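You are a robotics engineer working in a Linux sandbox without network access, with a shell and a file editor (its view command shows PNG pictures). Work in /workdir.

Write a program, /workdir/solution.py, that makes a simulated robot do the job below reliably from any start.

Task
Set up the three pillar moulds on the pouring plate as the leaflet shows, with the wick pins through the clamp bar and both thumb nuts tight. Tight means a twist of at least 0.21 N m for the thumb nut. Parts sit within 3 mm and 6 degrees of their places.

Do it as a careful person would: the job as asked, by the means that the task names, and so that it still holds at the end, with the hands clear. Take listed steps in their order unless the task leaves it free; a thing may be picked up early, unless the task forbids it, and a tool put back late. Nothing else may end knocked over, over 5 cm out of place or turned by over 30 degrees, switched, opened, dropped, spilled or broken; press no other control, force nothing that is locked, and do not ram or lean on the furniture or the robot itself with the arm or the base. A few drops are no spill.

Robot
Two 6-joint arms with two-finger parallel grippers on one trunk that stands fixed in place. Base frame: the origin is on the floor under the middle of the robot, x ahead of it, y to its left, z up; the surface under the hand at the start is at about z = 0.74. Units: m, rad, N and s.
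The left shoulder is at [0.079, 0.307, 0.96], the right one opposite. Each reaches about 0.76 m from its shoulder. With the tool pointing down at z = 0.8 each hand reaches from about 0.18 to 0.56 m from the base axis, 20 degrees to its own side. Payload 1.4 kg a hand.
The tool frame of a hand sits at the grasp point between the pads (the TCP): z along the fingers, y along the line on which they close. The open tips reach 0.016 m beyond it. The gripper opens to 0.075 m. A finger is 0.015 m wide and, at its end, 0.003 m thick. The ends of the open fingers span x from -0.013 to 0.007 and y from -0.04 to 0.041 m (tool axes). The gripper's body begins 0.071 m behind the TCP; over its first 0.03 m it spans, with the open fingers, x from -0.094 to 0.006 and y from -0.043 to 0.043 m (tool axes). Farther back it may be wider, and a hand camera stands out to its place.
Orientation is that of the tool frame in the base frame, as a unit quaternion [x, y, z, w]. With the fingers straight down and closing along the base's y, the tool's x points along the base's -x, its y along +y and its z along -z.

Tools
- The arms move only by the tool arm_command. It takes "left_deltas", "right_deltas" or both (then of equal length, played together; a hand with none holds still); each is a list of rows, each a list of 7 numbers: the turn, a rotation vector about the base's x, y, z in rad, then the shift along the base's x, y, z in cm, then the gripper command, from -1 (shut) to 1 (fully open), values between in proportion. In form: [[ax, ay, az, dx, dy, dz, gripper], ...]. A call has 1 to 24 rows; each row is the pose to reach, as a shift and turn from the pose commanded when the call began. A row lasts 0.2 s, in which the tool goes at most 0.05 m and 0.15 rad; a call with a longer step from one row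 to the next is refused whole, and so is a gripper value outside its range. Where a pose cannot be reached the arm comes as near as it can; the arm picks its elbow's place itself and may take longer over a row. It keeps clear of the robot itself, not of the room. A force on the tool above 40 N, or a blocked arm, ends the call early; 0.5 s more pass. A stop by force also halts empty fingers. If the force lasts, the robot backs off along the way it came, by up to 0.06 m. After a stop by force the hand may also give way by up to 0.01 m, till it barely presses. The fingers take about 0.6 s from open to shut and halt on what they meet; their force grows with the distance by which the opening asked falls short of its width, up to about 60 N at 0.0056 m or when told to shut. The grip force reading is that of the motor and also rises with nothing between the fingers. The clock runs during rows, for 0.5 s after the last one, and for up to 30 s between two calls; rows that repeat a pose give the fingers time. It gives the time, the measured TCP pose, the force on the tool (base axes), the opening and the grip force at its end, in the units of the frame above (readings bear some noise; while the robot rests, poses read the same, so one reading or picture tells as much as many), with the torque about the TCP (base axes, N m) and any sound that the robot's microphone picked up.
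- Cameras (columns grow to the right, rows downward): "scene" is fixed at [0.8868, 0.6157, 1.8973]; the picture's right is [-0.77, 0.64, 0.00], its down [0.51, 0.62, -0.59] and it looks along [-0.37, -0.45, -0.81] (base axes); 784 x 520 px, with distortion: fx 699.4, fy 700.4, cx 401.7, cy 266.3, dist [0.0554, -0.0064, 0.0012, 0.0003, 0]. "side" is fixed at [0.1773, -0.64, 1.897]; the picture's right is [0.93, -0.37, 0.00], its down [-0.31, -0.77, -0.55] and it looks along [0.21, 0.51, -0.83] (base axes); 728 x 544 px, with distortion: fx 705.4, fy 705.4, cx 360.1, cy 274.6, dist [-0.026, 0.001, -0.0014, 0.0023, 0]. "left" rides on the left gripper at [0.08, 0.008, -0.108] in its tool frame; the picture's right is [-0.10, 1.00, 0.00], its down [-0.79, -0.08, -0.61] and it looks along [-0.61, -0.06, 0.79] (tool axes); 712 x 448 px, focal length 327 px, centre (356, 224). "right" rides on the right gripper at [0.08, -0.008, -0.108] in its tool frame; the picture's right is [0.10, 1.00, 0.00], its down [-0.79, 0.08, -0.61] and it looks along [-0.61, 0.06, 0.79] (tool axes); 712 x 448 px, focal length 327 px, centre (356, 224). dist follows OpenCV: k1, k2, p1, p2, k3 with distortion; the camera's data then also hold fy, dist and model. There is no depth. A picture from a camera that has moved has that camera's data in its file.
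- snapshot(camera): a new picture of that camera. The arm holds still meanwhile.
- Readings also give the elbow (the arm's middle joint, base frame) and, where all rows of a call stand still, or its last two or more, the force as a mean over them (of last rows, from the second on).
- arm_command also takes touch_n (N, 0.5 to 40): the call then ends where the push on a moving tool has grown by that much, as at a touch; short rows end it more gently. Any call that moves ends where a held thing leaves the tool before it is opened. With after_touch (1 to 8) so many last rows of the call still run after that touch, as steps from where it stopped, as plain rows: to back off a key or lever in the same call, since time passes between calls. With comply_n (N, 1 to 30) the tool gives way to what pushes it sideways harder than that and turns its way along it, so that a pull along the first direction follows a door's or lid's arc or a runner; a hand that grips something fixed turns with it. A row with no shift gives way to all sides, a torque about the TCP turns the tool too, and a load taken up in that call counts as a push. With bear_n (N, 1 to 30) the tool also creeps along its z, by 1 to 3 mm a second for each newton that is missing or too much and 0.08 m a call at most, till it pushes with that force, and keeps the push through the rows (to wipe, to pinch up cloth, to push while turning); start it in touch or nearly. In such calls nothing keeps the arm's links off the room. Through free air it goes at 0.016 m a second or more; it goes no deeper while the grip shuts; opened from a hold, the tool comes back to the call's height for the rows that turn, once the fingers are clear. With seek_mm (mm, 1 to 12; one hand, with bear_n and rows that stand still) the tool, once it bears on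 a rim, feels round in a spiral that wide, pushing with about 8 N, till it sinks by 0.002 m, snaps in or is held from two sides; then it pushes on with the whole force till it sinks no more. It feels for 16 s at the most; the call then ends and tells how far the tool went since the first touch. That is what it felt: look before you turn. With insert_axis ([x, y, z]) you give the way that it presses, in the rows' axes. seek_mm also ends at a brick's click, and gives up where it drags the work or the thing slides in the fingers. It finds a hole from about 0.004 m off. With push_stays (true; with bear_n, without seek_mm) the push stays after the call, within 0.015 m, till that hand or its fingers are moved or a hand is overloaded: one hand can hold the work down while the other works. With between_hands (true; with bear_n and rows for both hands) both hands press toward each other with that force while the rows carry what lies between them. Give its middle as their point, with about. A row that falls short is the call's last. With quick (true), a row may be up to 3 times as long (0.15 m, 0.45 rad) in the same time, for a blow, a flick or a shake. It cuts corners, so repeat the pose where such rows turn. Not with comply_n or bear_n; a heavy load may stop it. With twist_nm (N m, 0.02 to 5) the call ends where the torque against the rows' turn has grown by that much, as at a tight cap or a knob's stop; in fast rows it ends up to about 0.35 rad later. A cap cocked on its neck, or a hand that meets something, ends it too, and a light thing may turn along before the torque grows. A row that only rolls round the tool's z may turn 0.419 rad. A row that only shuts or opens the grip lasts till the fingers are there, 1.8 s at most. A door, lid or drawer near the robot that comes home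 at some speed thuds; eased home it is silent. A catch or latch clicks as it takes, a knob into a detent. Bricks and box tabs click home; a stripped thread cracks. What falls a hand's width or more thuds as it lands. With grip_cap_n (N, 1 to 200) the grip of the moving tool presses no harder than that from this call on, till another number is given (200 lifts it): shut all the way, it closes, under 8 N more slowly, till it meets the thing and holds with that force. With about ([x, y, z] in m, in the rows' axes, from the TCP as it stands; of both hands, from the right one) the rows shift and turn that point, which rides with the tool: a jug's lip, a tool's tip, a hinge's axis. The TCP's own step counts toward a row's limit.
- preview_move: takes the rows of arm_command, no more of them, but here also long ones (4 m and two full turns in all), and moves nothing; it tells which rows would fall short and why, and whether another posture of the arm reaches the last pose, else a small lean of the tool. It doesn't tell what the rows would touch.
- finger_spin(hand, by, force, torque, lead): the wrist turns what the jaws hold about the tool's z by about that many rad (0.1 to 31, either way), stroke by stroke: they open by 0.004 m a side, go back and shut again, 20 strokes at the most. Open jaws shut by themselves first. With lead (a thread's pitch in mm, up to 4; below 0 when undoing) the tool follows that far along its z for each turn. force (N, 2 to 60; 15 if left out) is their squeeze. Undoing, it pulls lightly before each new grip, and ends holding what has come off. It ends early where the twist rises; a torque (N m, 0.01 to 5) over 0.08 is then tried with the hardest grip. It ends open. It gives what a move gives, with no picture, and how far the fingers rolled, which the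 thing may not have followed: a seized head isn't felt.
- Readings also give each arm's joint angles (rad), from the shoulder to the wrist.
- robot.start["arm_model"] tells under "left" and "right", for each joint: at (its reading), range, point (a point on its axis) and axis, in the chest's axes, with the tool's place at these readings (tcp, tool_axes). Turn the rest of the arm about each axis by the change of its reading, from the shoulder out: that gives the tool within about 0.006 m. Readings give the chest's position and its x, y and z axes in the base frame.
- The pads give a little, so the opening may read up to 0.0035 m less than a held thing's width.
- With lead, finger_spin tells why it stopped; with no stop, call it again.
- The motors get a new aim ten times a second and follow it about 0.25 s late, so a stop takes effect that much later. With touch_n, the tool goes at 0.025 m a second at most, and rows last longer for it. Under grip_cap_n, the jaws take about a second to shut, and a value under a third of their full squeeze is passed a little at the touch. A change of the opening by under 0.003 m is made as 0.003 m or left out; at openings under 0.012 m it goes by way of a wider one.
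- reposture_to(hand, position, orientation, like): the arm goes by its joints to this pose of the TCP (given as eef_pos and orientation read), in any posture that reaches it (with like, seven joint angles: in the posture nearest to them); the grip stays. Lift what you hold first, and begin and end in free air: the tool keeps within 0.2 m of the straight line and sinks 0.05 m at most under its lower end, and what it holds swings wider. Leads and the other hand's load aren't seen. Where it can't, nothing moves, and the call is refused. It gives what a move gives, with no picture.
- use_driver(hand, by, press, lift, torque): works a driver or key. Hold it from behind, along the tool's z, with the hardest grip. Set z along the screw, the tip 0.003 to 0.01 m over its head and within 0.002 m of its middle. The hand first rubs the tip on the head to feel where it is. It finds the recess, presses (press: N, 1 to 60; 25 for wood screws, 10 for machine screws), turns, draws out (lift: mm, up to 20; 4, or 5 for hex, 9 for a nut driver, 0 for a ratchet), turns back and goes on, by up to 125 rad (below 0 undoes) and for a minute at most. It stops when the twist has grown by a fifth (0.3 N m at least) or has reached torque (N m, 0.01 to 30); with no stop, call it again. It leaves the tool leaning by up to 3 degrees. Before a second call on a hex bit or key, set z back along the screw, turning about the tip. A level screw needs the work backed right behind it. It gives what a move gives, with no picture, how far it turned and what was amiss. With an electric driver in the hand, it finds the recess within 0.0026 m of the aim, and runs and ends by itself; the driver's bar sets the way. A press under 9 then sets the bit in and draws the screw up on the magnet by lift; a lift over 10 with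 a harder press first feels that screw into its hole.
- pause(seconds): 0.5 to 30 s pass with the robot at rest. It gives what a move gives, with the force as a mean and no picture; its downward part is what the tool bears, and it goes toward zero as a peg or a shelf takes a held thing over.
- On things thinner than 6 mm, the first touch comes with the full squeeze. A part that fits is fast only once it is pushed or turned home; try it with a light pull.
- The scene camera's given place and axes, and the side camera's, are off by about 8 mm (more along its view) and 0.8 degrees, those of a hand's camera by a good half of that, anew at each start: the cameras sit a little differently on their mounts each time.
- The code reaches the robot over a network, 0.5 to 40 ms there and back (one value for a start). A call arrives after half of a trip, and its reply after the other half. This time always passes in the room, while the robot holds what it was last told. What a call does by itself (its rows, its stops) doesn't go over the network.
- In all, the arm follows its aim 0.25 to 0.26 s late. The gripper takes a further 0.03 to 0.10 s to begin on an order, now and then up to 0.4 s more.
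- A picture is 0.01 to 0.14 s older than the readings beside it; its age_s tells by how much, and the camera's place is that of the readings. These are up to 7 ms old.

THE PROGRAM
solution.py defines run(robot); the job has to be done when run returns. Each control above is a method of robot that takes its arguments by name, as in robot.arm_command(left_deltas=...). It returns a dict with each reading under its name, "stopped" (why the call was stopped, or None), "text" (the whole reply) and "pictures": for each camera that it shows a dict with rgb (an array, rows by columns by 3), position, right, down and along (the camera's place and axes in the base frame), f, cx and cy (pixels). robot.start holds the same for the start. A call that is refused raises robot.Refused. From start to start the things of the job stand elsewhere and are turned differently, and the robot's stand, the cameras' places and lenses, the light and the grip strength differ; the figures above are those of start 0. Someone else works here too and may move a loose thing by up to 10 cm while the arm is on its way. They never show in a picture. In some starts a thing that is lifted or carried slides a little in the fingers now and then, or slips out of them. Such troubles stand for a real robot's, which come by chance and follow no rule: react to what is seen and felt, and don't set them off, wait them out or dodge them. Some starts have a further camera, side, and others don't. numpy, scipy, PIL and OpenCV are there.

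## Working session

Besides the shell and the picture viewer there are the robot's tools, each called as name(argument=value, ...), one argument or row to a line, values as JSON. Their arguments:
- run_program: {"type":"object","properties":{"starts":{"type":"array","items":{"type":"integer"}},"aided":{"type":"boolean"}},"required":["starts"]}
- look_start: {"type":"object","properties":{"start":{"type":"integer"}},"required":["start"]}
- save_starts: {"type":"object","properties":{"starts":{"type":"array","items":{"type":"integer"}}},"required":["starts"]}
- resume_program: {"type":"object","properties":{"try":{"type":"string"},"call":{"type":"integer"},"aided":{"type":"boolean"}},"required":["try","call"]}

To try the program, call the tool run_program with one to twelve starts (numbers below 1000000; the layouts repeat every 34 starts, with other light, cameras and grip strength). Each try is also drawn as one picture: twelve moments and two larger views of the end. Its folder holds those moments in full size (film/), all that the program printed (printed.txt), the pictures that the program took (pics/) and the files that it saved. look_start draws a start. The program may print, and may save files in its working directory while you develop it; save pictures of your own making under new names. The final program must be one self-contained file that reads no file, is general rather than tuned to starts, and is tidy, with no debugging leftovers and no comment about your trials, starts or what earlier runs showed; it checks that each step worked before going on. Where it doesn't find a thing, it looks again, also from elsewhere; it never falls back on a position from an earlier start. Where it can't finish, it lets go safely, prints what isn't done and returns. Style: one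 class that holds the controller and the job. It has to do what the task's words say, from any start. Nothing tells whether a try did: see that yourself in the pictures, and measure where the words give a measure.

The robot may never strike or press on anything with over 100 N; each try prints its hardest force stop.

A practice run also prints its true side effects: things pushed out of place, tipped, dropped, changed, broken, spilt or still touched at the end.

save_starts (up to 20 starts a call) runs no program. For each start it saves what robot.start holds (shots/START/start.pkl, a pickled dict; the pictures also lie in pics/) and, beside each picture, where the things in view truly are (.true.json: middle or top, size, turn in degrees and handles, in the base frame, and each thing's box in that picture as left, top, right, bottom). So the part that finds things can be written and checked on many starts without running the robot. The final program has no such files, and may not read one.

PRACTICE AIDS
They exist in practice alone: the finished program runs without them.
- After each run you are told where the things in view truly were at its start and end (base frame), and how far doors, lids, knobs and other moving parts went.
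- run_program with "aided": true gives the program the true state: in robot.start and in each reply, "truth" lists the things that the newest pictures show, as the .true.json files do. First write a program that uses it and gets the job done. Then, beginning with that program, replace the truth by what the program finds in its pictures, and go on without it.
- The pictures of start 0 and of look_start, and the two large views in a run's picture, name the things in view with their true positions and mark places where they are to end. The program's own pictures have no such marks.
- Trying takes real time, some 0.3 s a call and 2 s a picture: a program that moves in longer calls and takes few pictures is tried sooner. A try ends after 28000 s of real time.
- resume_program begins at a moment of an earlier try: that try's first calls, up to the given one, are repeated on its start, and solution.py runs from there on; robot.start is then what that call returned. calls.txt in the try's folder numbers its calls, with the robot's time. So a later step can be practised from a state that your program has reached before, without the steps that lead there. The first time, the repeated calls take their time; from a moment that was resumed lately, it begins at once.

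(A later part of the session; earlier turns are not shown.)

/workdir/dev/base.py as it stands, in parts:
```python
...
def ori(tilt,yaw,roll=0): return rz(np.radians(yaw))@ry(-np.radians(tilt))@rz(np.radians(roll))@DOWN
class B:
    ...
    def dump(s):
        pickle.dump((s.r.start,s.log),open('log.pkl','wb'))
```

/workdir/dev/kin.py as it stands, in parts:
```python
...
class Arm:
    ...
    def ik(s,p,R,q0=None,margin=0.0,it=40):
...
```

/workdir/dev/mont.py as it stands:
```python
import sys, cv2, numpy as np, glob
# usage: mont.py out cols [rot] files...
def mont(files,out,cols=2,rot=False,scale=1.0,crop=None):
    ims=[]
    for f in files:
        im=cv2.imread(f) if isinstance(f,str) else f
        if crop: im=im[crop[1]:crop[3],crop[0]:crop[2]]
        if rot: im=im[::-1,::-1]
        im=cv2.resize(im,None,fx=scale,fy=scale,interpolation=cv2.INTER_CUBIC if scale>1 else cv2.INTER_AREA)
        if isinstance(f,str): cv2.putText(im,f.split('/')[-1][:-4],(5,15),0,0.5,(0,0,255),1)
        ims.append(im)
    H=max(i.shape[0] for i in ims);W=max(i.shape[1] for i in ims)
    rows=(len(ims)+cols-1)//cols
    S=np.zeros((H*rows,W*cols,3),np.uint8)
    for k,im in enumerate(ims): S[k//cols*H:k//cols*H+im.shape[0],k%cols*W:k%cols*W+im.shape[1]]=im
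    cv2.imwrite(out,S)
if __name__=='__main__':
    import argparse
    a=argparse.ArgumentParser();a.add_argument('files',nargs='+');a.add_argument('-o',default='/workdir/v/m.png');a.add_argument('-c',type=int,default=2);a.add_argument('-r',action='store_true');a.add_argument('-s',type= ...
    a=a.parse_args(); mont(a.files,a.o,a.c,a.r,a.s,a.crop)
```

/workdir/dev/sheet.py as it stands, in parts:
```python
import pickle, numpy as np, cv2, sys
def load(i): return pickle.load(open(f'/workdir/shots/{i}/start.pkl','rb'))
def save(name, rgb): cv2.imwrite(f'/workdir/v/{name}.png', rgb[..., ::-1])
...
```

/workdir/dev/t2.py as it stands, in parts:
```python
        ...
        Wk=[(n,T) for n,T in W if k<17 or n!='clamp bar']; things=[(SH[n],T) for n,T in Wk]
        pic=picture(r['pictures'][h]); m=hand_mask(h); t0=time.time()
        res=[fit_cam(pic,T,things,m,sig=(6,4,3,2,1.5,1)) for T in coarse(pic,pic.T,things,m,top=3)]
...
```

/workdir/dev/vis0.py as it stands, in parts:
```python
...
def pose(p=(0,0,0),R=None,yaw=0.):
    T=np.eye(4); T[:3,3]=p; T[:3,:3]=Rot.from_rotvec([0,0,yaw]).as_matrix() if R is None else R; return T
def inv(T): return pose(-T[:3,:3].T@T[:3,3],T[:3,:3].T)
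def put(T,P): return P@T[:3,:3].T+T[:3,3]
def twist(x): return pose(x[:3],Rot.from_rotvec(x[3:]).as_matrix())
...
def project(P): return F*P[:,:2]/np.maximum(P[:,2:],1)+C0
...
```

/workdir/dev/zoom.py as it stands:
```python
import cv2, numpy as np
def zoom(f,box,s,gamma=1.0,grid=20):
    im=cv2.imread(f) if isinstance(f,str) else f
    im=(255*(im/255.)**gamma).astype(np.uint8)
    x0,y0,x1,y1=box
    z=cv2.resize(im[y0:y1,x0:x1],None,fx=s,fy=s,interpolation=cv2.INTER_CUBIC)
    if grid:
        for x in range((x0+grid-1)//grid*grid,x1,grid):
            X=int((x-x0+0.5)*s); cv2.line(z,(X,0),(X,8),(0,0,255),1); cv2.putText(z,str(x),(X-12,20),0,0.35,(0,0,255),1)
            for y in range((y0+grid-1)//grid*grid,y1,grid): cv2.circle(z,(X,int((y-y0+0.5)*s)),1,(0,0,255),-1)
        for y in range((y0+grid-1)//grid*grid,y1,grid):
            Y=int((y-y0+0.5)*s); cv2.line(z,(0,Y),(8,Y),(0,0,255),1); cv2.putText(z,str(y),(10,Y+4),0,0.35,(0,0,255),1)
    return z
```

```bash
cd /workdir; cat > dev/t8.py <<'E'
import sys; sys.path.insert(0,'/workdir/dev')
from vis0 import *
from scipy.optimize import least_squares
exec(open('/workdir/dev/armcls.txt').read())
s0,log=pickle.load(open('/workdir/runs/008_start21/log.pkl','rb'))
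D=pickle.load(open('/workdir/dev/fit8.pkl','rb'))
A={h:Arm(s0['arm_model'][h],np.array(s0['chest position'])) for h in ('left','right')}
k=[0,1,3,4,5,6]
def fk(h,q): p,R=A[h].fk(q); return pose(1000*p,R)
def grav(h,q):
    p,R,P,X=A[h].fk(q,True); pts=np.vstack([P,p])
    ms=[(1,(P[1]+P[2])/2,1.4),(2,(P[2]+P[3])/2,1.0),(3,(P[3]+P[4])/2,.45),(4,P[5],.4),(5,P[5]+R[:,2]*.04,.6)]
    return np.array([sum(X[j]@np.cross(c-P[j],[0,0,-9.81*m]) for i,c,m in ms if i>=j) for j in range(6)])
for h in A:
    S=[d for d in D if d['h']==h and d['sc']>.6]; print(h,len(S))
    for d in S:
        r=d['last'][2]; Tr=pose(1000*np.array(r[h+'_eef_pos']),Rot.from_quat(r[h+'_orientation']).as_matrix())
        d['M']=inv(Tr)@d['pic'].T
    M=S[0]['M']; 
    for d in S:
        r=d['last'][2]; Tr=d['pic'].T@inv(M)
        d['q']=A[h].ik(Tr[:3,3]/1000,Tr[:3,:3],np.array(r[h+'_joint angles'])[k])[0]; d['g']=grav(h,d['q']); d['qc']=A[h].ik(d['last'][0],d['last'][1],d['q'])[0]
    def res(x,mode):
        out=[]
        for d in S:
            q=d['q']+x[:6]
            if mode>0: q=q+x[12:18]*d['g']
            if mode>1: q=q+x[18:24]*np.tanh(d['g']/.1)
            if mode>2: q=q+x[24:30]*(d['q']-np.mean([e['q'] for e in S],0))
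            T=fk(h,q)@M@twist(x[6:12]); e=inv(T)@d['T']
            out+=[*e[:3,3],*(200*Rot.from_matrix(e[:3,:3]).as_rotvec())]
        return np.r_[out,x[:6]/.03,x[6:9]/5,x[9:12]/.01,x[12:18]/.02,x[18:24]/.01,x[24:30]/.02]
    for mode in (0,1,2,3):
        x=least_squares(res,np.zeros(30),args=(mode,),x_scale=np.r_[[.03]*6,[5]*3,[.01]*21]).x; r=res(x,mode)[:-30].reshape(-1,6)
        print(mode,'rms',r.std(0),'\n off',np.degrees(x[:6]),'mount',x[6:9],np.degrees(x[9:12]),'\n sag',np.degrees(x[12:18]),'play',np.degrees(x[18:24]),'gain',100*x[24:30])
    print(np.c_[r,[d['g'] for d in S]])
E
python3 dev/t8.py
```

```text
left 27
0 rms [2.3  2.03 1.62 1.27 0.79 1.25] 
 off [ 0.54 -0.97  1.13 -1.91  1.21  0.38] mount [ 3.31 -1.49 -0.55] [-0.14  0.1  -0.1 ] 
 sag [0. 0. 0. 0. 0. 0.] play [0. 0. 0. 0. 0. 0.] gain [0. 0. 0. 0. 0. 0.]
1 rms [2.33 1.67 1.52 1.07 0.79 1.24] 
 off [ 0.56 -2.31  1.21 -1.7   1.38  0.41] mount [ 3.26 -2.85  1.01] [-0.31 -0.03 -0.2 ] 
 sag [ 0.    0.14 -0.05  0.7   1.29  0.  ] play [0. 0. 0. 0. 0. 0.] gain [0. 0. 0. 0. 0. 0.]
2 rms [2.32 1.67 1.51 1.06 0.78 1.26] 
 off [ 0.57 -2.06  1.1  -1.62  1.38  0.41] mount [ 3.32 -2.84  1.31] [-0.44 -0.02 -0.19] 
 sag [-0.    0.14 -0.06  0.67  0.34  0.  ] play [-0.   -0.23  0.12  0.07  0.28  0.  ] gain [0. 0. 0. 0. 0. 0.]
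3 rms [1.26 1.5  1.32 1.05 1.59 1.13] 
 off [ 0.44 -1.6   1.28 -1.74  1.37  0.33] mount [ 2.72 -2.39  1.52] [-0.39 -0.08 -0.2 ] 
 sag [ 0.    0.07 -0.07  0.59  0.16  0.  ] play [-0.   -0.18  0.14  0.13  0.24  0.  ] gain [ 1.6   0.56 -0.5  -0.28  1.05  0.18]
[[ 0.01 -0.88  0.11 -0.03 -0.74 -0.45  0.    7.1   3.68 -0.03 -0.01 -0.  ]
 [ 0.58 -0.09 -0.73 -0.1  -1.4   0.04  0.    5.07  3.92  0.46  0.03 -0.  ]
 [ 0.54  0.92 -2.09  0.31 -0.9  -0.2   0.    3.01  4.33  0.79  0.17 -0.  ]
 [ 0.42 -1.29  0.2  -0.62 -0.66 -0.47  0.    9.74  4.25 -0.03 -0.01 -0.  ]
 [ 0.15 -0.34 -0.29 -0.35 -1.27  0.03  0.    7.8   4.29  0.47  0.02 -0.  ]
 [ 0.28  0.27 -0.31 -0.82 -1.    0.26  0.    6.14  3.98  0.84  0.14 -0.  ]
 [ 1.04 -0.29 -0.84 -0.76 -0.7  -0.82  0.   10.53  4.87  0.48  0.02 -0.  ]
 [-0.21 -0.18 -0.34 -1.42  0.09  0.81  0.    8.83  4.56  0.86  0.12 -0.  ]
 [ 1.41 -0.44 -1.01 -0.8  -2.26 -0.71  0.    6.85  4.23  0.81 -0.03 -0.  ]
 [ 2.44  5.03  1.29  3.71 -2.68 -0.11  0.    5.14  4.31  1.18  0.03 -0.  ]
 [ 1.37  0.   -1.53 -1.13 -1.78 -0.79  0.    6.78  5.01  1.1   0.03 -0.  ]
 [-0.96 -0.07 -0.5  -0.07  1.24 -0.1   0.    7.24  5.14  0.47  0.02 -0.  ]
 [-0.64 -0.52 -1.43 -0.96  0.85  0.18  0.    5.66  4.79  0.92 -0.02 -0.  ]
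 [-0.55  0.04  0.93 -0.4   2.25 -0.67  0.    9.9   5.16  0.47 -0.04 -0.  ]
 [-0.12  0.18  0.68 -0.37  1.43  0.08  0.    8.34  4.87  0.85 -0.13 -0.  ]
 [-0.85 -0.54  0.01  0.24  0.41 -0.29  0.    7.15  3.82  0.09 -0.    0.  ]
 [-1.77  0.93  0.15  0.29  1.01  0.2   0.    4.87  3.97  0.58  0.04 -0.  ]
 [-2.24 -0.58  1.85 -0.52  3.04 -1.43  0.    8.4   4.07  0.09 -0.   -0.  ]
 [-2.11  1.69  2.5   1.58  3.34 -0.33  0.    7.14  4.01  0.29  0.06 -0.  ]
 [-2.02 -4.55  4.21  1.36 -0.37  5.25  0.    7.44  5.26  1.25 -0.03 -0.  ]
 [ 0.   -0.31 -0.46 -1.36  0.63  0.11  0.    9.68  5.28  0.71 -0.02 -0.  ]
 [-0.7  -0.22 -0.03 -0.38  1.69 -0.57  0.    9.38  5.06  0.24 -0.01 -0.  ]
 [-0.08 -1.05 -0.91 -0.34 -0.1  -0.08  0.    7.39  5.11  0.34 -0.01 -0.  ]
 [ 1.34 -0.49 -0.61  0.44 -1.43  0.11  0.    6.6   4.85  0.09 -0.    0.  ]
 [-1.26  2.1   0.66  1.01  2.11  0.12  0.    8.76  5.06  0.39  0.09 -0.  ]
 [ 1.93  0.48 -1.73  0.92 -0.89 -0.73  0.    7.07  5.11  0.39 -0.1  -0.  ]
 [ 2.1   0.11  0.27  0.25 -2.01  0.38  0.    6.3   4.92  0.09 -0.    0.  ]]
right 13
0 rms [1.39 1.01 0.51 0.42 0.49 0.41] 
 off [-0.64  0.56 -0.65  1.2  -0.12  1.75] mount [0.05 2.21 7.09] [ 0.53 -0.08  0.18] 
 sag [0. 0. 0. 0. 0. 0.] play [0. 0. 0. 0. 0. 0.] gain [0. 0. 0. 0. 0. 0.]
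1 rms [1.37 0.91 0.63 0.34 0.4  0.43] 
 off [-0.59  0.95 -1.26  1.24 -0.09  1.8 ] mount [-0.36  2.24  7.13] [ 0.46 -0.08  0.2 ] 
 sag [-0.   -0.03  0.11  0.09  0.46  0.  ] play [0. 0. 0. 0. 0. 0.] gain [0. 0. 0. 0. 0. 0.]
2 rms [1.38 0.9  0.63 0.31 0.32 0.43] 
 off [-0.6   0.86 -1.16  1.32 -0.09  1.8 ] mount [-0.32  2.24  7.32] [ 0.38 -0.09  0.19] 
 sag [ 0.   -0.03  0.11  0.08 -0.06 -0.  ] play [ 0.    0.1  -0.13 -0.01  0.22 -0.  ] gain [0. 0. 0. 0. 0. 0.]
3 rms [0.71 0.76 0.46 0.37 0.47 0.48] 
 off [-0.72 -0.29 -1.83  1.69 -0.07  1.75] mount [0.82 1.97 8.46] [0.23 0.03 0.23] 
 sag [ 0.    0.1   0.28 -0.14  0.19  0.  ] play [-0.   -0.03 -0.2   0.02  0.17 -0.  ] gain [-1.69 -0.68  1.1   0.21 -0.63  0.33]
[[-1.02 -0.34 -0.56 -0.4  -0.28 -0.3   0.    8.78  4.41  0.1   0.    0.  ]
 [-1.33 -0.61 -0.49 -0.53  0.82 -0.34  0.    6.61  4.75  0.68 -0.07  0.  ]
 [-0.29  0.15 -0.38 -0.37  0.27  0.09  0.    8.84  5.07  0.7  -0.04  0.  ]
 [ 0.72  0.32 -0.35  0.44 -0.2   0.33  0.   12.09  5.46  0.71 -0.02  0.  ]
 [ 0.44  1.12 -0.51  0.04 -0.59  0.26  0.    8.88  4.17  0.09 -0.   -0.  ]
 [ 0.15  0.41  0.38  0.44 -0.34  0.01  0.    6.53  4.14  0.56 -0.15  0.  ]
 [-0.62 -1.01  0.59 -0.09  0.58 -0.05  0.    5.44  3.73  0.78 -0.26  0.  ]
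 [ 1.09  1.26 -0.19  0.24 -0.5   0.39  0.   10.74  4.6   0.09 -0.   -0.  ]
 [ 0.35  0.69  0.05  0.65 -0.45  0.44  0.    8.4   4.48  0.6  -0.14  0.  ]
 [-0.09 -0.64  0.69 -0.2   0.81  0.79  0.    5.08  4.55  0.67 -0.3   0.  ]
 [ 0.83  0.29  0.43  0.39 -0.25 -0.81  0.   10.25  5.03  0.22 -0.01  0.  ]
 [ 0.45 -0.22 -0.02 -0.31  0.13 -0.91  0.    7.73  4.87  0.08 -0.   -0.  ]
 [-0.65 -1.34  0.7  -0.11  0.03  0.3   0.   11.25  5.2   0.38  0.08  0.  ]]
```

```bash
cd /workdir; cat > dev/t9.py <<'E'
import sys; sys.path.insert(0,'/workdir/dev')
exec(open('/workdir/dev/base.py').read()); exec(open('/workdir/dev/armcls.txt').read())
s0=pickle.load(open('/workdir/shots/21/start.pkl','rb'))
A={h:Arm(s0['arm_model'][h],np.array(s0['chest position'])) for h in ('left','right')}
np.set_printoptions(precision=4,suppress=True,linewidth=200)
a=A['left']; p,R,P,X=a.fk(np.array([0,0,np.pi/2,0,np.pi/2,0]),True); print(p,R,P,X,sep='\n')
def ok(h,p,R):
    base=.3 if h=='left' else -.3
    q0=np.array([-np.arctan2(p[1]-base,p[0]-.06),.5,1.4,.8,1.57,0])
    return A[h].ik(np.array(p),R,q0,.03,25)[1]<1e-3
for Y in (.04,.1,.15,.2,.25,.29):
    out=[]
    for u in (0,-39,39,-104,104):
        best=(0,)
        for h in A:
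            for yaw in (-90,90):
                for t in (0,15,35):
                    x=max(best[0],.4)+.005
                    while ok(h,[x,Y-u/1000,.92],ori(t,yaw)): best=(round(x,3),h[0],yaw,t); x+=.005
        out.append((u,best))
    print(Y,out)
E
python3 dev/t9.py
```

```text
[0.5653 0.3    1.2399]
[[-0.0001 -0.0001  1.    ]
 [-0.0001  1.      0.0001]
 [-1.     -0.0001 -0.0001]]
[[0.06   0.2999 0.9191]
 [0.08   0.2999 0.96  ]
 [0.08   0.2999 1.224 ]
 [0.325  0.2999 1.284 ]
 [0.399  0.2999 1.3235]
 [0.4343 0.2999 1.284 ]]
[[ 0.      0.     -1.    ]
 [-0.      1.      0.    ]
 [-0.      1.      0.    ]
 [-0.      1.     -0.    ]
 [ 0.0001  0.      1.    ]
 [-1.     -0.0001  0.0001]]
0.04 [(0, (0.535, 'l', -90, 35)), (-39, (0.545, 'l', -90, 35)), (39, (0.525, 'l', -90, 35)), (-104, (0.555, 'l', -90, 35)), (104, (0.545, 'r', 90, 35))]
0.1 [(0, (0.55, 'l', -90, 35)), (-39, (0.555, 'l', -90, 35)), (39, (0.545, 'l', -90, 35)), (-104, (0.55, 'l', -90, 35)), (104, (0.525, 'r', 90, 35))]
0.15 [(0, (0.555, 'l', -90, 35)), (-39, (0.555, 'l', -90, 35)), (39, (0.55, 'l', -90, 35)), (-104, (0.54, 'l', -90, 15)), (104, (0.54, 'l', -90, 35))]
0.2 [(0, (0.55, 'l', -90, 35)), (-39, (0.545, 'l', -90, 35)), (39, (0.555, 'l', -90, 35)), (-104, (0.535, 'l', -90, 0)), (104, (0.55, 'l', -90, 35))]
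0.25 [(0, (0.54, 'l', -90, 15)), (-39, (0.54, 'l', 90, 0)), (39, (0.55, 'l', -90, 35)), (-104, (0.54, 'l', -90, 0)), (104, (0.555, 'l', -90, 35))]
0.29 [(0, (0.54, 'l', 90, 0)), (-39, (0.54, 'l', -90, 0)), (39, (0.54, 'l', -90, 15)), (-104, (0.55, 'l', 90, 35)), (104, (0.555, 'l', -90, 35))]
```

```bash
cd /workdir; ls runs/007_start21/pics | grep png | tr '\n' ' '; grep -n "hand_pts" -A22 runs/008_start21/solution.py | head -50; python3 - <<'E'
import sys; sys.path.insert(0,'/workdir/dev')
from zoom import zoom
from mont import mont
import cv2
out=[zoom(f'runs/007_start21/pics/{k}_right.png',(80,150,660,448),2,0.55,20) for k in ('024','031','038')]
mont(out,'v/m.png',1)
E
```

```text
000_left.png 000_right.png 000_scene.png 000_side.png 006_left.png 008_left.png 011_left.png 013_left.png 015_left.png 018_left.png 020_left.png 021_left.png 024_right.png 026_right.png 028_right.png 031_right.png 033_right.png 035_right.png 038_right.png 044_left.png 71:def hand_pts(w):
72-    P=[]
73-    for s in (-1,1):
74-        for z,x0,t in ((.016,-.007,.003),(.008,-.012,.004),(0,-.019,.006),(-.008,-.025,.008),(-.016,-.031,.011),(-.024,-.038,.014),(-.032,-.046,.017),(-.042,-.06,.021),(-.05,-.08,.025),(-.056,-.095,.026),(-.071,-.095,.026)):
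75-            for x in np.linspace(x0,.007,int((.007-x0)/.008)+2):
76-                for y in np.linspace(0,t,int(t/.009)+2): P.append((x,s*(w/2+y),z))
77-    for x in np.linspace(-.095,.007,12):
78-        for y in np.linspace(-.045,.045,10): P.append((x,y,-.071)); P.append((x,y,-.10))
79-    for x in np.linspace(0,.08,9): P.append((x,0,-.115))
80-    for x in (.065,.08,.1):
81-        for y in (-.025,0,.025):
82-            for z in (-.1,-.115,-.135): P.append((x,y,z))
83-    return np.array(P)
84-def run(robot):
85-    b=B(robot); T=robot.start['truth']
86-    obs=[]
87-    for t in T:
88-        c=np.array(t['centre']); a=np.radians(t['yaw']); u=np.array([np.cos(a),np.sin(a),0])
89-        if t['name']=='pouring plate':
90-            for s in (-1,1): obs.append((c[:2]+s*.13*u[:2],.005,.893))
91-        elif 'board' not in t['name'] and 'bar' not in t['name']: obs.append((c[:2],t['size'][0]/2 if 'pin' not in t['name'] else .003,t['foot_top_z'][1]))
92:    HP=hand_pts(.075)
93-    def clear(p,R):
94-        P=p+HP@R.T; d=P[:,2].min()-.767
95-        for c,r,z in obs: d=min(d,np.hypot(np.maximum(np.linalg.norm(P[:,:2]-c,axis=1)-r,0),np.maximum(P[:,2]-z,0)).min())
96-        return d
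97-    def look(h,tg,dist,elev,az):
98-        tilt=90-elev-20; R=ori(tilt,az)
99-        for dist in np.arange(dist,0.4,0.005):
100-            cam=np.array(tg)+dist*(rz(np.radians(az))@np.array([-np.cos(np.radians(elev)),0,np.sin(np.radians(elev))]))
101-            p=cam-R@np.array([.08,0,-.108])
102-            if all(clear(p+[0,0,k],R)>.014 for k in np.arange(0,.15,.01)): break
103-        q,e=b.A[h].ik(p,R); up=np.r_[p[:2],max(p[2],.94)]; q,e2=b.A[h].ik(up,R)
104-        if e>1e-3 or e2>1e-3: print('skip',tg,elev,az); return
105-        print('look',np.round(tg,3),round(dist,3),elev,az)
106-        b.move(h,np.r_[b.p[h][:2],max(b.p[h][2],.94)],quiet=True); b.move(h,up,R,quiet=True); b.move(h,p,hold=3,step=.02,quiet=True); b.snap(h)
107-    N=lambda n:[np.array(t['centre']) for t in T if t['name']==n]
108-    pl=N('pouring plate')[0]*[1,1,0]+[0,0,.765]
109-    for n in ('round seal','hexagon seal','square seal'):
110-        c=N(n)[0]
111-        for e,a in ((75,-10),(55,0),(35,-15)): look('left',c,.07,e,a)
112-    c=sorted(N('wick pin'),key=lambda c:c[0])[1]
113-    look('left',c-[0,0,.05],.07,40,30); look('left',c,.12,20,20); look('left',c+[0,0,.05],.06,25,20)
114-    for y in (.075,0,-.075):
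```

View /workdir/v/m.png

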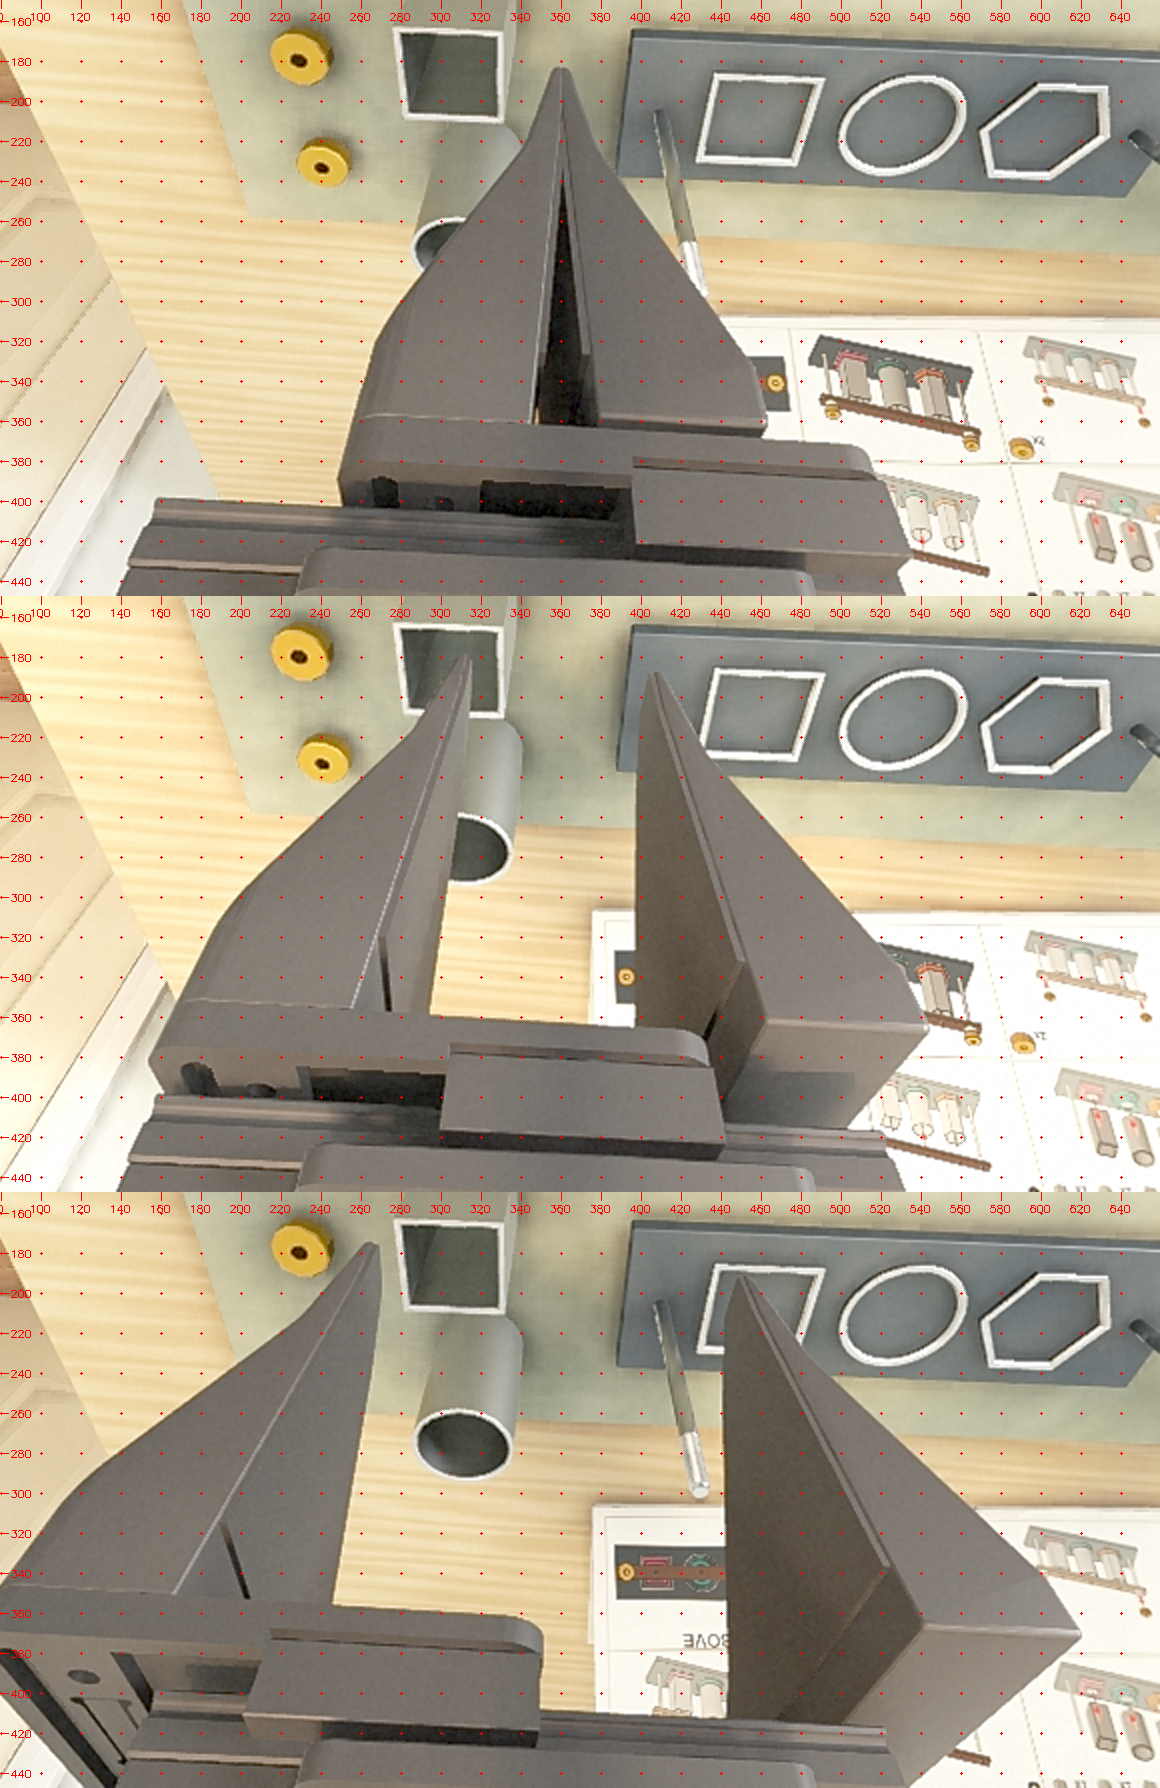

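```bash
cd /workdir; cat > dev/fing.py <<'E'
import sys; sys.path.insert(0,'/workdir/dev')
from vis0 import *
from scipy.optimize import least_squares
import json
from mont import mont
def mount(h):
    s=1 if h=='left' else -1
    r=np.array([-.0972*s,.9953,0]); al=np.array([-.6097,-.0595*s,.7904]); R=np.c_[r,np.cross(al,r),al]; u,_,v=np.linalg.svd(R); return pose([80,8*s,-108],u@v)
# vertices: y outward from inner face
V0=np.array([[3,2.5,16],[2.8,6.5,-9.7],[3.5,20,-52],[3,0,16],[-7,0,16],[-17,0,2],[-45,0,-31.]])
SEG=[(0,1,1),(1,2,1),(3,0,1),(4,5,-1),(5,6,-1),(3,4,-1)]
def pts(V,w):
    P=[];Tn=[];Sg=[];Id=[]
    for s in (-1,1):
        for i,(a,b,pol) in enumerate(SEG):
            if pol<0 and w<30: continue
            k=[12,24,2,6,18,3][i]; t=(np.arange(k)+.5)/k
            A=V[a]*[1,s,1]+[0,s*w/2,0];B=V[b]*[1,s,1]+[0,s*w/2,0]
            P.append(A+t[:,None]*(B-A)); Tn.append(np.tile((B-A)/np.linalg.norm(B-A),(k,1))); Sg+=[s*pol]*k; Id+=[i]*k
    return np.vstack(P),np.vstack(Tn),np.array(Sg),np.array(Id)
def meas(img,M,V,w,reach):
    P,Tn,Sg,Id=pts(V,w); Mi=inv(M); uv=project(put(Mi,P)); t=project(put(Mi,P+.1*Tn))-uv; t/=np.linalg.norm(t,axis=1)[:,None]; n=np.c_[t[:,1],-t[:,0]]*Sg[:,None]
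    o=np.arange(-reach-1,reach+1.01,.5); g=(uv[:,None]+o[None,:,None]*n[:,None]).astype(np.float32)
    prof=np.log(cv2.remap(img,g[...,0],g[...,1],cv2.INTER_CUBIC,borderMode=cv2.BORDER_REPLICATE).mean(2).clip(0)+30)
    g=prof[:,2:]-prof[:,:-2]; a,b,c=g[:,:-2],g[:,1:-1],g[:,2:]
    pk=np.where((b>a)&(b>=c),b,0); d=o[2:-2]+.25*(a-c)/np.minimum(a-2*b+c,-1e-6); i=pk.argmax(1); r=np.arange(len(i))
    s=pk[r,i]
    return uv+n*np.where(s>0,d[r,i],0)[:,None],n,np.clip(s/.2,0,1)**2*(uv[:,1]<345)
def resid(M,V,w,m): return ((project(put(inv(M),pts(V,w)[0]))-m[0])*m[1]).sum(1)*m[2]
def fitm(S,x,V,reaches):
    for reach in reaches:
        ms=[meas(img,mount(S[0][0])@twist(x),V,w,reach) for h,img,w in S]
        x=least_squares(lambda x:np.r_[np.concatenate([resid(mount(h)@twist(x),V,w,m) for (h,img,w),m in zip(S,ms)]),x[:3]/8,x[3:]/.02],x,loss='soft_l1',f_scale=.5,x_scale=[1,1,1,.01,.01,.01]).x
    return x,ms
def blur(rgb): return cv2.GaussianBlur(rgb.astype(np.float32),(0,0),.5)
if __name__=='__main__':
    sets=[]
    for i in range(34):
        s=pickle.load(open(f'/workdir/shots/{i}/start.pkl','rb'))
        for h in ('left','right'): sets.append([(h,blur(s['pictures'][h]['rgb']),75.)])
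    s0,log=pickle.load(open('/workdir/runs/007_start21/log.pkl','rb')); w=None; S=[]
    for h,p,R,r in log:
        if p is not None: w=r['right_width']*1000
        elif h=='right': S.append((h,blur(r['pictures'][h]['rgb']),w))
    print([s[2] for s in S]); sets.append(S)
    V=V0.copy(); X=np.zeros((len(sets),6))
    for it in range(6):
        out=[fitm(S,x,V,(30,20,10,5) if it==0 else (6,3)) for S,x in zip(sets,X)]; X=np.array([o[0] for o in out])
        mu=np.median(X[:-1],0); 
        def f(v): return np.r_[np.concatenate([resid(mount(h)@twist(x),v.reshape(-1,3),w,m)*(3 if len(S)>1 else 1) for S,x,o in zip(sets,X-mu*(it<4),out) for (h,img,w),m in zip(S,o[1])]),(v-V0.ravel())*np.where(V0.ravel()==0,30,.7)]
        X=X-mu*(it<4)
        mu=mu*0
        V=least_squares(f,V.ravel(),loss='soft_l1',f_scale=.5).x.reshape(-1,3); r=f(V.ravel())
        print(it,np.median(np.abs(r[r!=0])),X.mean(0),X[:,:3].std(0),np.degrees(X[:,3:].std(0)),X[-1],X[42],X[43]); print(V.T)
    pickle.dump((V,X),open('/workdir/dev/fing.pkl','wb'))
    ims=[]
    for k in (0,3,10,21,43,57):
        h,img,w=sets[k][0]; im=cv2.resize((255*(img/255)**.6).astype(np.uint8)[...,::-1],None,fx=1.5,fy=1.5)
        for u in project(put(inv(mount(h)@twist(X[k])),pts(V,w)[0])): cv2.circle(im,tuple(((u+.5)*24-8).astype(int)),16,(0,0,255),-1,cv2.LINE_AA,4)
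        ims.append(im[220:620,100:1000])
    mont(ims,'/workdir/v/m.png',2,scale=.85)
E
time python3 dev/fing.py
```

```text
[0.0, 15.0, 26.0, 37.0, 49.0, 60.0, 75.0]
0 0.8494755764725317 [ 1.89 -4.04  0.46 -0.04 -0.01  0.01] [20.   10.45 10.64] [4.17 8.72 1.51] [-0.98  3.11  1.98  0.02  0.   -0.  ] [ 4.27  1.18 -3.75 -0.    0.   -0.01] [-1.07  1.58  2.06  0.    0.   -0.  ]
[[  7.85   7.26   3.4    5.92  -2.21 -11.56 -26.74]
 [  2.6    7.64 -13.89   1.     0.    -0.19   1.42]
 [ 11.77 -13.95  52.42  13.57  10.36  -0.13 -16.79]]
1 0.839932944429068 [ 1.96 -1.68 -1.14 -0.02 -0.02  0.  ] [14.02  8.14  9.58] [3.13 5.99 1.  ] [-1.43  3.73  1.89  0.02 -0.   -0.  ] [ 2.07  1.74 -3.41  0.    0.   -0.01] [-0.28  4.04  2.11  0.02 -0.01  0.  ]
[[  7.99   6.89   3.92   5.46  -2.61 -11.18 -21.29]
 [  2.22   6.62 -13.72   0.51  -0.46  -0.74  -0.  ]
 [ 11.27 -10.41  51.28  13.59  10.49   0.45  -9.13]]
2 0.33723692556790047 [-0.18 -1.6  -0.75 -0.01  0.    0.  ] [11.46  6.71  9.16] [2.38 4.81 0.87] [-1.43  1.96  3.77  0.02  0.01 -0.  ] [ 3.91  0.01 -1.84  0.   -0.   -0.01] [-1.92  1.54  3.55  0.01  0.01 -0.  ]
[[  9.27   8.08   5.75   7.62  -1.98 -12.48 -37.99]
 [  2.     6.78  -4.4    0.22  -0.15  -0.37   1.42]
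 [ 11.5  -10.35  25.51  12.86  12.    -0.55 -24.95]]
3 0.33631555920312195 [-0.64 -0.27 -0.55 -0.    0.    0.  ] [12.72  6.72  9.7 ] [2.15 5.5  0.83] [-1.88  2.6   3.42  0.02  0.01 -0.  ] [ 3.07 -0.77 -2.05 -0.01  0.   -0.01] [-2.37  1.28  3.47  0.01  0.01 -0.  ]
[[  9.36   7.97   3.89   7.65  -1.63 -13.15 -13.82]
 [  1.83   6.39  -7.88   0.01  -0.35  -0.4   -0.01]
 [ 11.06  -8.38  37.97  12.23  11.35  -1.06  -1.9 ]]
4 0.1400615526605374 [ 1.14 -0.53 -0.98 -0.   -0.01  0.  ] [12.5   6.29  9.88] [2.34 5.4  0.74] [ 0.52 -0.43  3.42 -0.   -0.01 -0.  ] [ 3.69 -1.46 -2.03 -0.01 -0.   -0.01] [-1.72  1.84  3.43  0.01  0.01 -0.01]
[[  9.74   8.19   7.74   7.73  -1.57 -13.25 -14.45]
 [  1.67   6.47   6.91   0.01  -0.39  -0.24   0.  ]
 [ 10.39  -9.36  -8.81  12.23  11.27  -0.85  -2.17]]
5 0.10371302706789914 [ 1.59 -1.42 -1.14 -0.01 -0.01 -0.  ] [12.77  6.14 10.4 ] [2.35 5.62 0.77] [ 0.41 -0.58  3.3  -0.   -0.01 -0.  ] [ 3.55  0.15 -2.51 -0.   -0.   -0.01] [-0.27  0.21  3.09  0.   -0.   -0.  ]
[[  9.48   8.43   7.26   7.74  -1.38 -13.25 -15.15]
 [  1.81   6.36   7.5    0.01  -0.51  -0.15   0.  ]
 [ 10.82  -9.5   -8.47  12.2   10.62  -0.67  -2.63]]
real	1m18.191s
user	1m14.251s
sys	0m0.566s
```

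View /workdir/v/m.png

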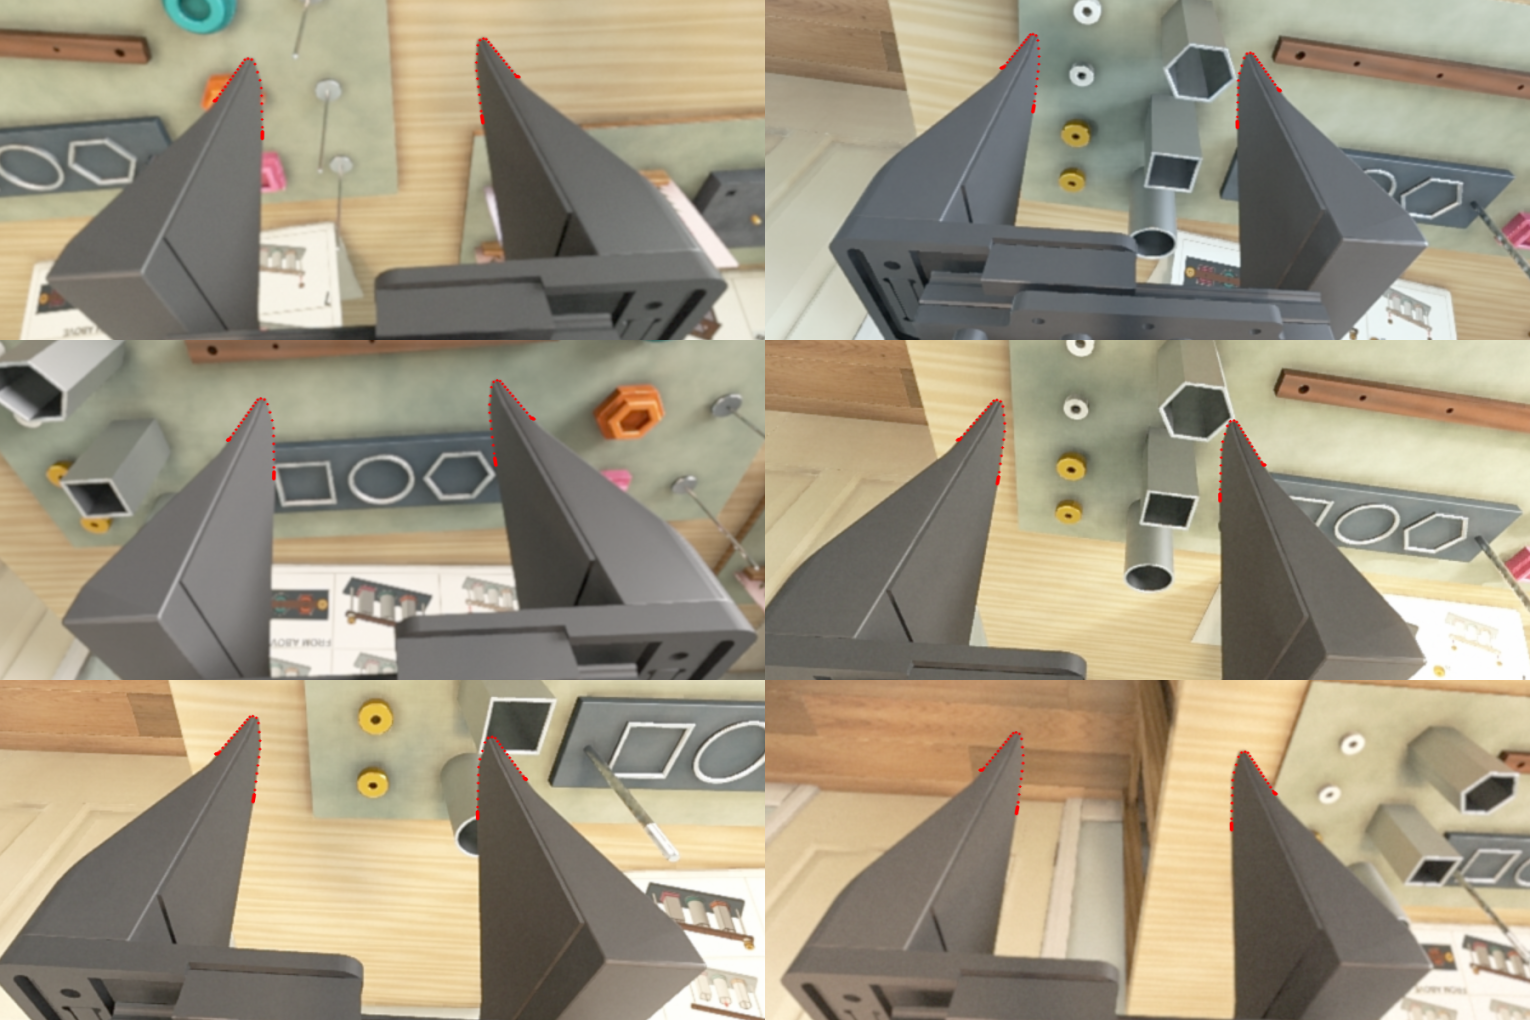

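```bash
cd /workdir; python3 - <<'E'
s=open('dev/fing.py').read()
s=s.replace("def blur(","""def init(h,img,V):
    g=cv2.GaussianBlur(np.log(img.mean(2)+30),(0,0),2.5); gy,gx=np.gradient(g); M=mount(h)
    P,Tn,Sg,Id=pts(V,75.); Mi=inv(M); Q=put(Mi,P); uv=project(Q); t=project(put(Mi,P+.1*Tn))-uv; t/=np.linalg.norm(t,axis=1)[:,None]; n=np.c_[t[:,1],-t[:,0]]*Sg[:,None]
    r=np.arange(-15,15.1,1.5); G=np.stack(np.meshgrid(r,r,r),-1).reshape(-1,3)
    U=project((Q[None]-G[:,None]).reshape(-1,3)).reshape(len(G),-1,2).astype(np.float32)
    S=np.tanh(20*(cv2.remap(gx,U[...,0],U[...,1],cv2.INTER_LINEAR)*n[:,0]+cv2.remap(gy,U[...,0],U[...,1],cv2.INTER_LINEAR)*n[:,1])).mean(1)
    return np.r_[G[S.argmax()],0,0,0],S.max()
def blur(""")
s=s.replace("X=np.zeros((len(sets),6))","I=[init(S[-1][0],S[-1][1],V) for S in sets]; X=np.array([i[0] for i in I]); print(np.round([i[1] for i in I],2))")
s=s.replace("(30,20,10,5) if it==0 else (6,3)","(6,4,3) if it==0 else (3,)")
s=s.replace("(v-V0.ravel())*np.where(V0.ravel()==0,30,.7)","(v-V0.ravel())*PR.ravel()")
s=s.replace("SEG=[","PR=np.array([[.7,.7,300],[.7,.7,3],[.7,.7,300],[.7,300,300],[.7,300,300],[.7,300,300],[.7,300,300]])\nSEG=[")
open('dev/fing.py','w').write(s)
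E
time python3 dev/fing.py
```

```text
[0.0, 15.0, 26.0, 37.0, 49.0, 60.0, 75.0]
[0.75 0.79 0.6  0.73 0.72 0.8  0.56 0.73 0.68 0.75 0.53 0.71 0.62 0.61 0.75 0.71 0.67 0.77 0.68 0.76 0.77 0.78 0.68 0.61 0.54 0.74 0.58 0.71 0.8  0.72 0.8  0.7  0.57 0.56 0.45 0.56 0.68 0.72 0.79 0.76 0.64 0.79 0.76
 0.77 0.8  0.76 0.71 0.74 0.73 0.8  0.66 0.72 0.53 0.73 0.65 0.75 0.8  0.79 0.77 0.78 0.58 0.53 0.68 0.77 0.74 0.73 0.76 0.84 0.73]
0 0.7454989738260138 [ 0.23  0.1  -1.12 -0.   -0.    0.  ] [3.96 2.75 5.81] [0.42 0.84 0.36] [-1.15  2.    3.75  0.02  0.   -0.  ] [ 4.25  0.1  -1.99 -0.    0.   -0.01] [-1.03  0.37  3.83  0.    0.   -0.  ]
[[  6.21   7.12   7.4    5.23  -1.72 -12.92 -42.51]
 [  3.3    7.62  23.47   0.5    0.3    0.     1.91]
 [ 16.   -12.18 -52.    16.    16.     2.   -31.  ]]
1 0.3528785071064503 [ 0.17 -0.08 -1.12 -0.   -0.   -0.  ] [3.44 2.91 6.04] [0.36 0.53 0.26] [-0.71  0.79  3.84  0.01  0.   -0.  ] [ 3.6   0.02 -1.92 -0.    0.   -0.01] [-0.62  0.44  3.74  0.   -0.   -0.  ]
[[  6.49   8.02   7.73   4.81  -0.87 -12.8  -36.07]
 [  3.09   7.3   23.47   0.38   0.46   0.     0.49]
 [ 16.   -13.82 -52.    16.    16.     2.   -31.  ]]
2 1.339366571228125 [ 0.45 -0.06 -1.06 -0.    0.   -0.  ] [3.74 2.85 6.01] [0.33 0.69 0.3 ] [ 0.11  0.58  4.2   0.01  0.   -0.  ] [ 5.46  0.02 -1.79 -0.   -0.01 -0.  ] [-0.84  0.51  3.76  0.    0.01 -0.01]
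[[  6.45   9.9    9.64   4.49   4.16 -10.38 -33.95]
 [  3.     5.91  21.4    0.     0.    -0.     0.  ]
 [ 16.   -15.24 -52.    16.    16.     2.   -31.  ]]
3 0.33070124454421657 [ 0.16 -0.05 -1.28 -0.   -0.    0.  ] [3.81 2.77 6.08] [0.33 0.71 0.36] [-0.85  1.08  3.73  0.01  0.   -0.  ] [ 4.02 -0.23 -1.39 -0.   -0.   -0.  ] [ 0.31  0.75  2.96  0.   -0.01 -0.  ]
[[  6.4    9.6    9.35   4.98   4.64 -11.47 -33.62]
 [  3.06   6.43  21.64   0.     0.    -0.     0.  ]
 [ 16.   -16.1  -52.    16.    16.     2.   -31.  ]]
4 0.1776125364778421 [ 0.6   0.06 -1.75 -0.   -0.01  0.  ] [3.83 2.78 6.02] [0.34 0.71 0.38] [ 0.18  1.06  3.19  0.01 -0.01 -0.  ] [ 3.65  0.12 -2.56 -0.   -0.   -0.01] [ 0.41  0.61  2.84  0.   -0.01 -0.  ]
[[  6.66   9.5    9.27   4.16   4.84 -12.45 -33.3 ]
 [  2.95   6.57  21.76   0.01   0.15  -0.     0.01]
 [ 16.   -16.28 -52.    16.    16.     2.   -31.  ]]
5 0.15753383672722293 [ 0.32  0.1  -1.7  -0.   -0.   -0.  ] [3.6  2.79 5.97] [0.36 0.61 0.3 ] [ 0.24  0.99  3.22  0.01 -0.01 -0.  ] [ 4.43  0.15 -2.43 -0.   -0.01 -0.  ] [ 0.19  0.67  2.86  0.   -0.01 -0.  ]
[[  6.87   9.39   9.24   2.88   5.82 -12.62 -33.93]
 [  2.78   6.68  21.79  -0.     0.    -0.     0.13]
 [ 16.   -16.24 -52.    16.    16.     2.   -31.  ]]
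real	1m54.921s
user	1m52.154s
sys	0m1.312s
```

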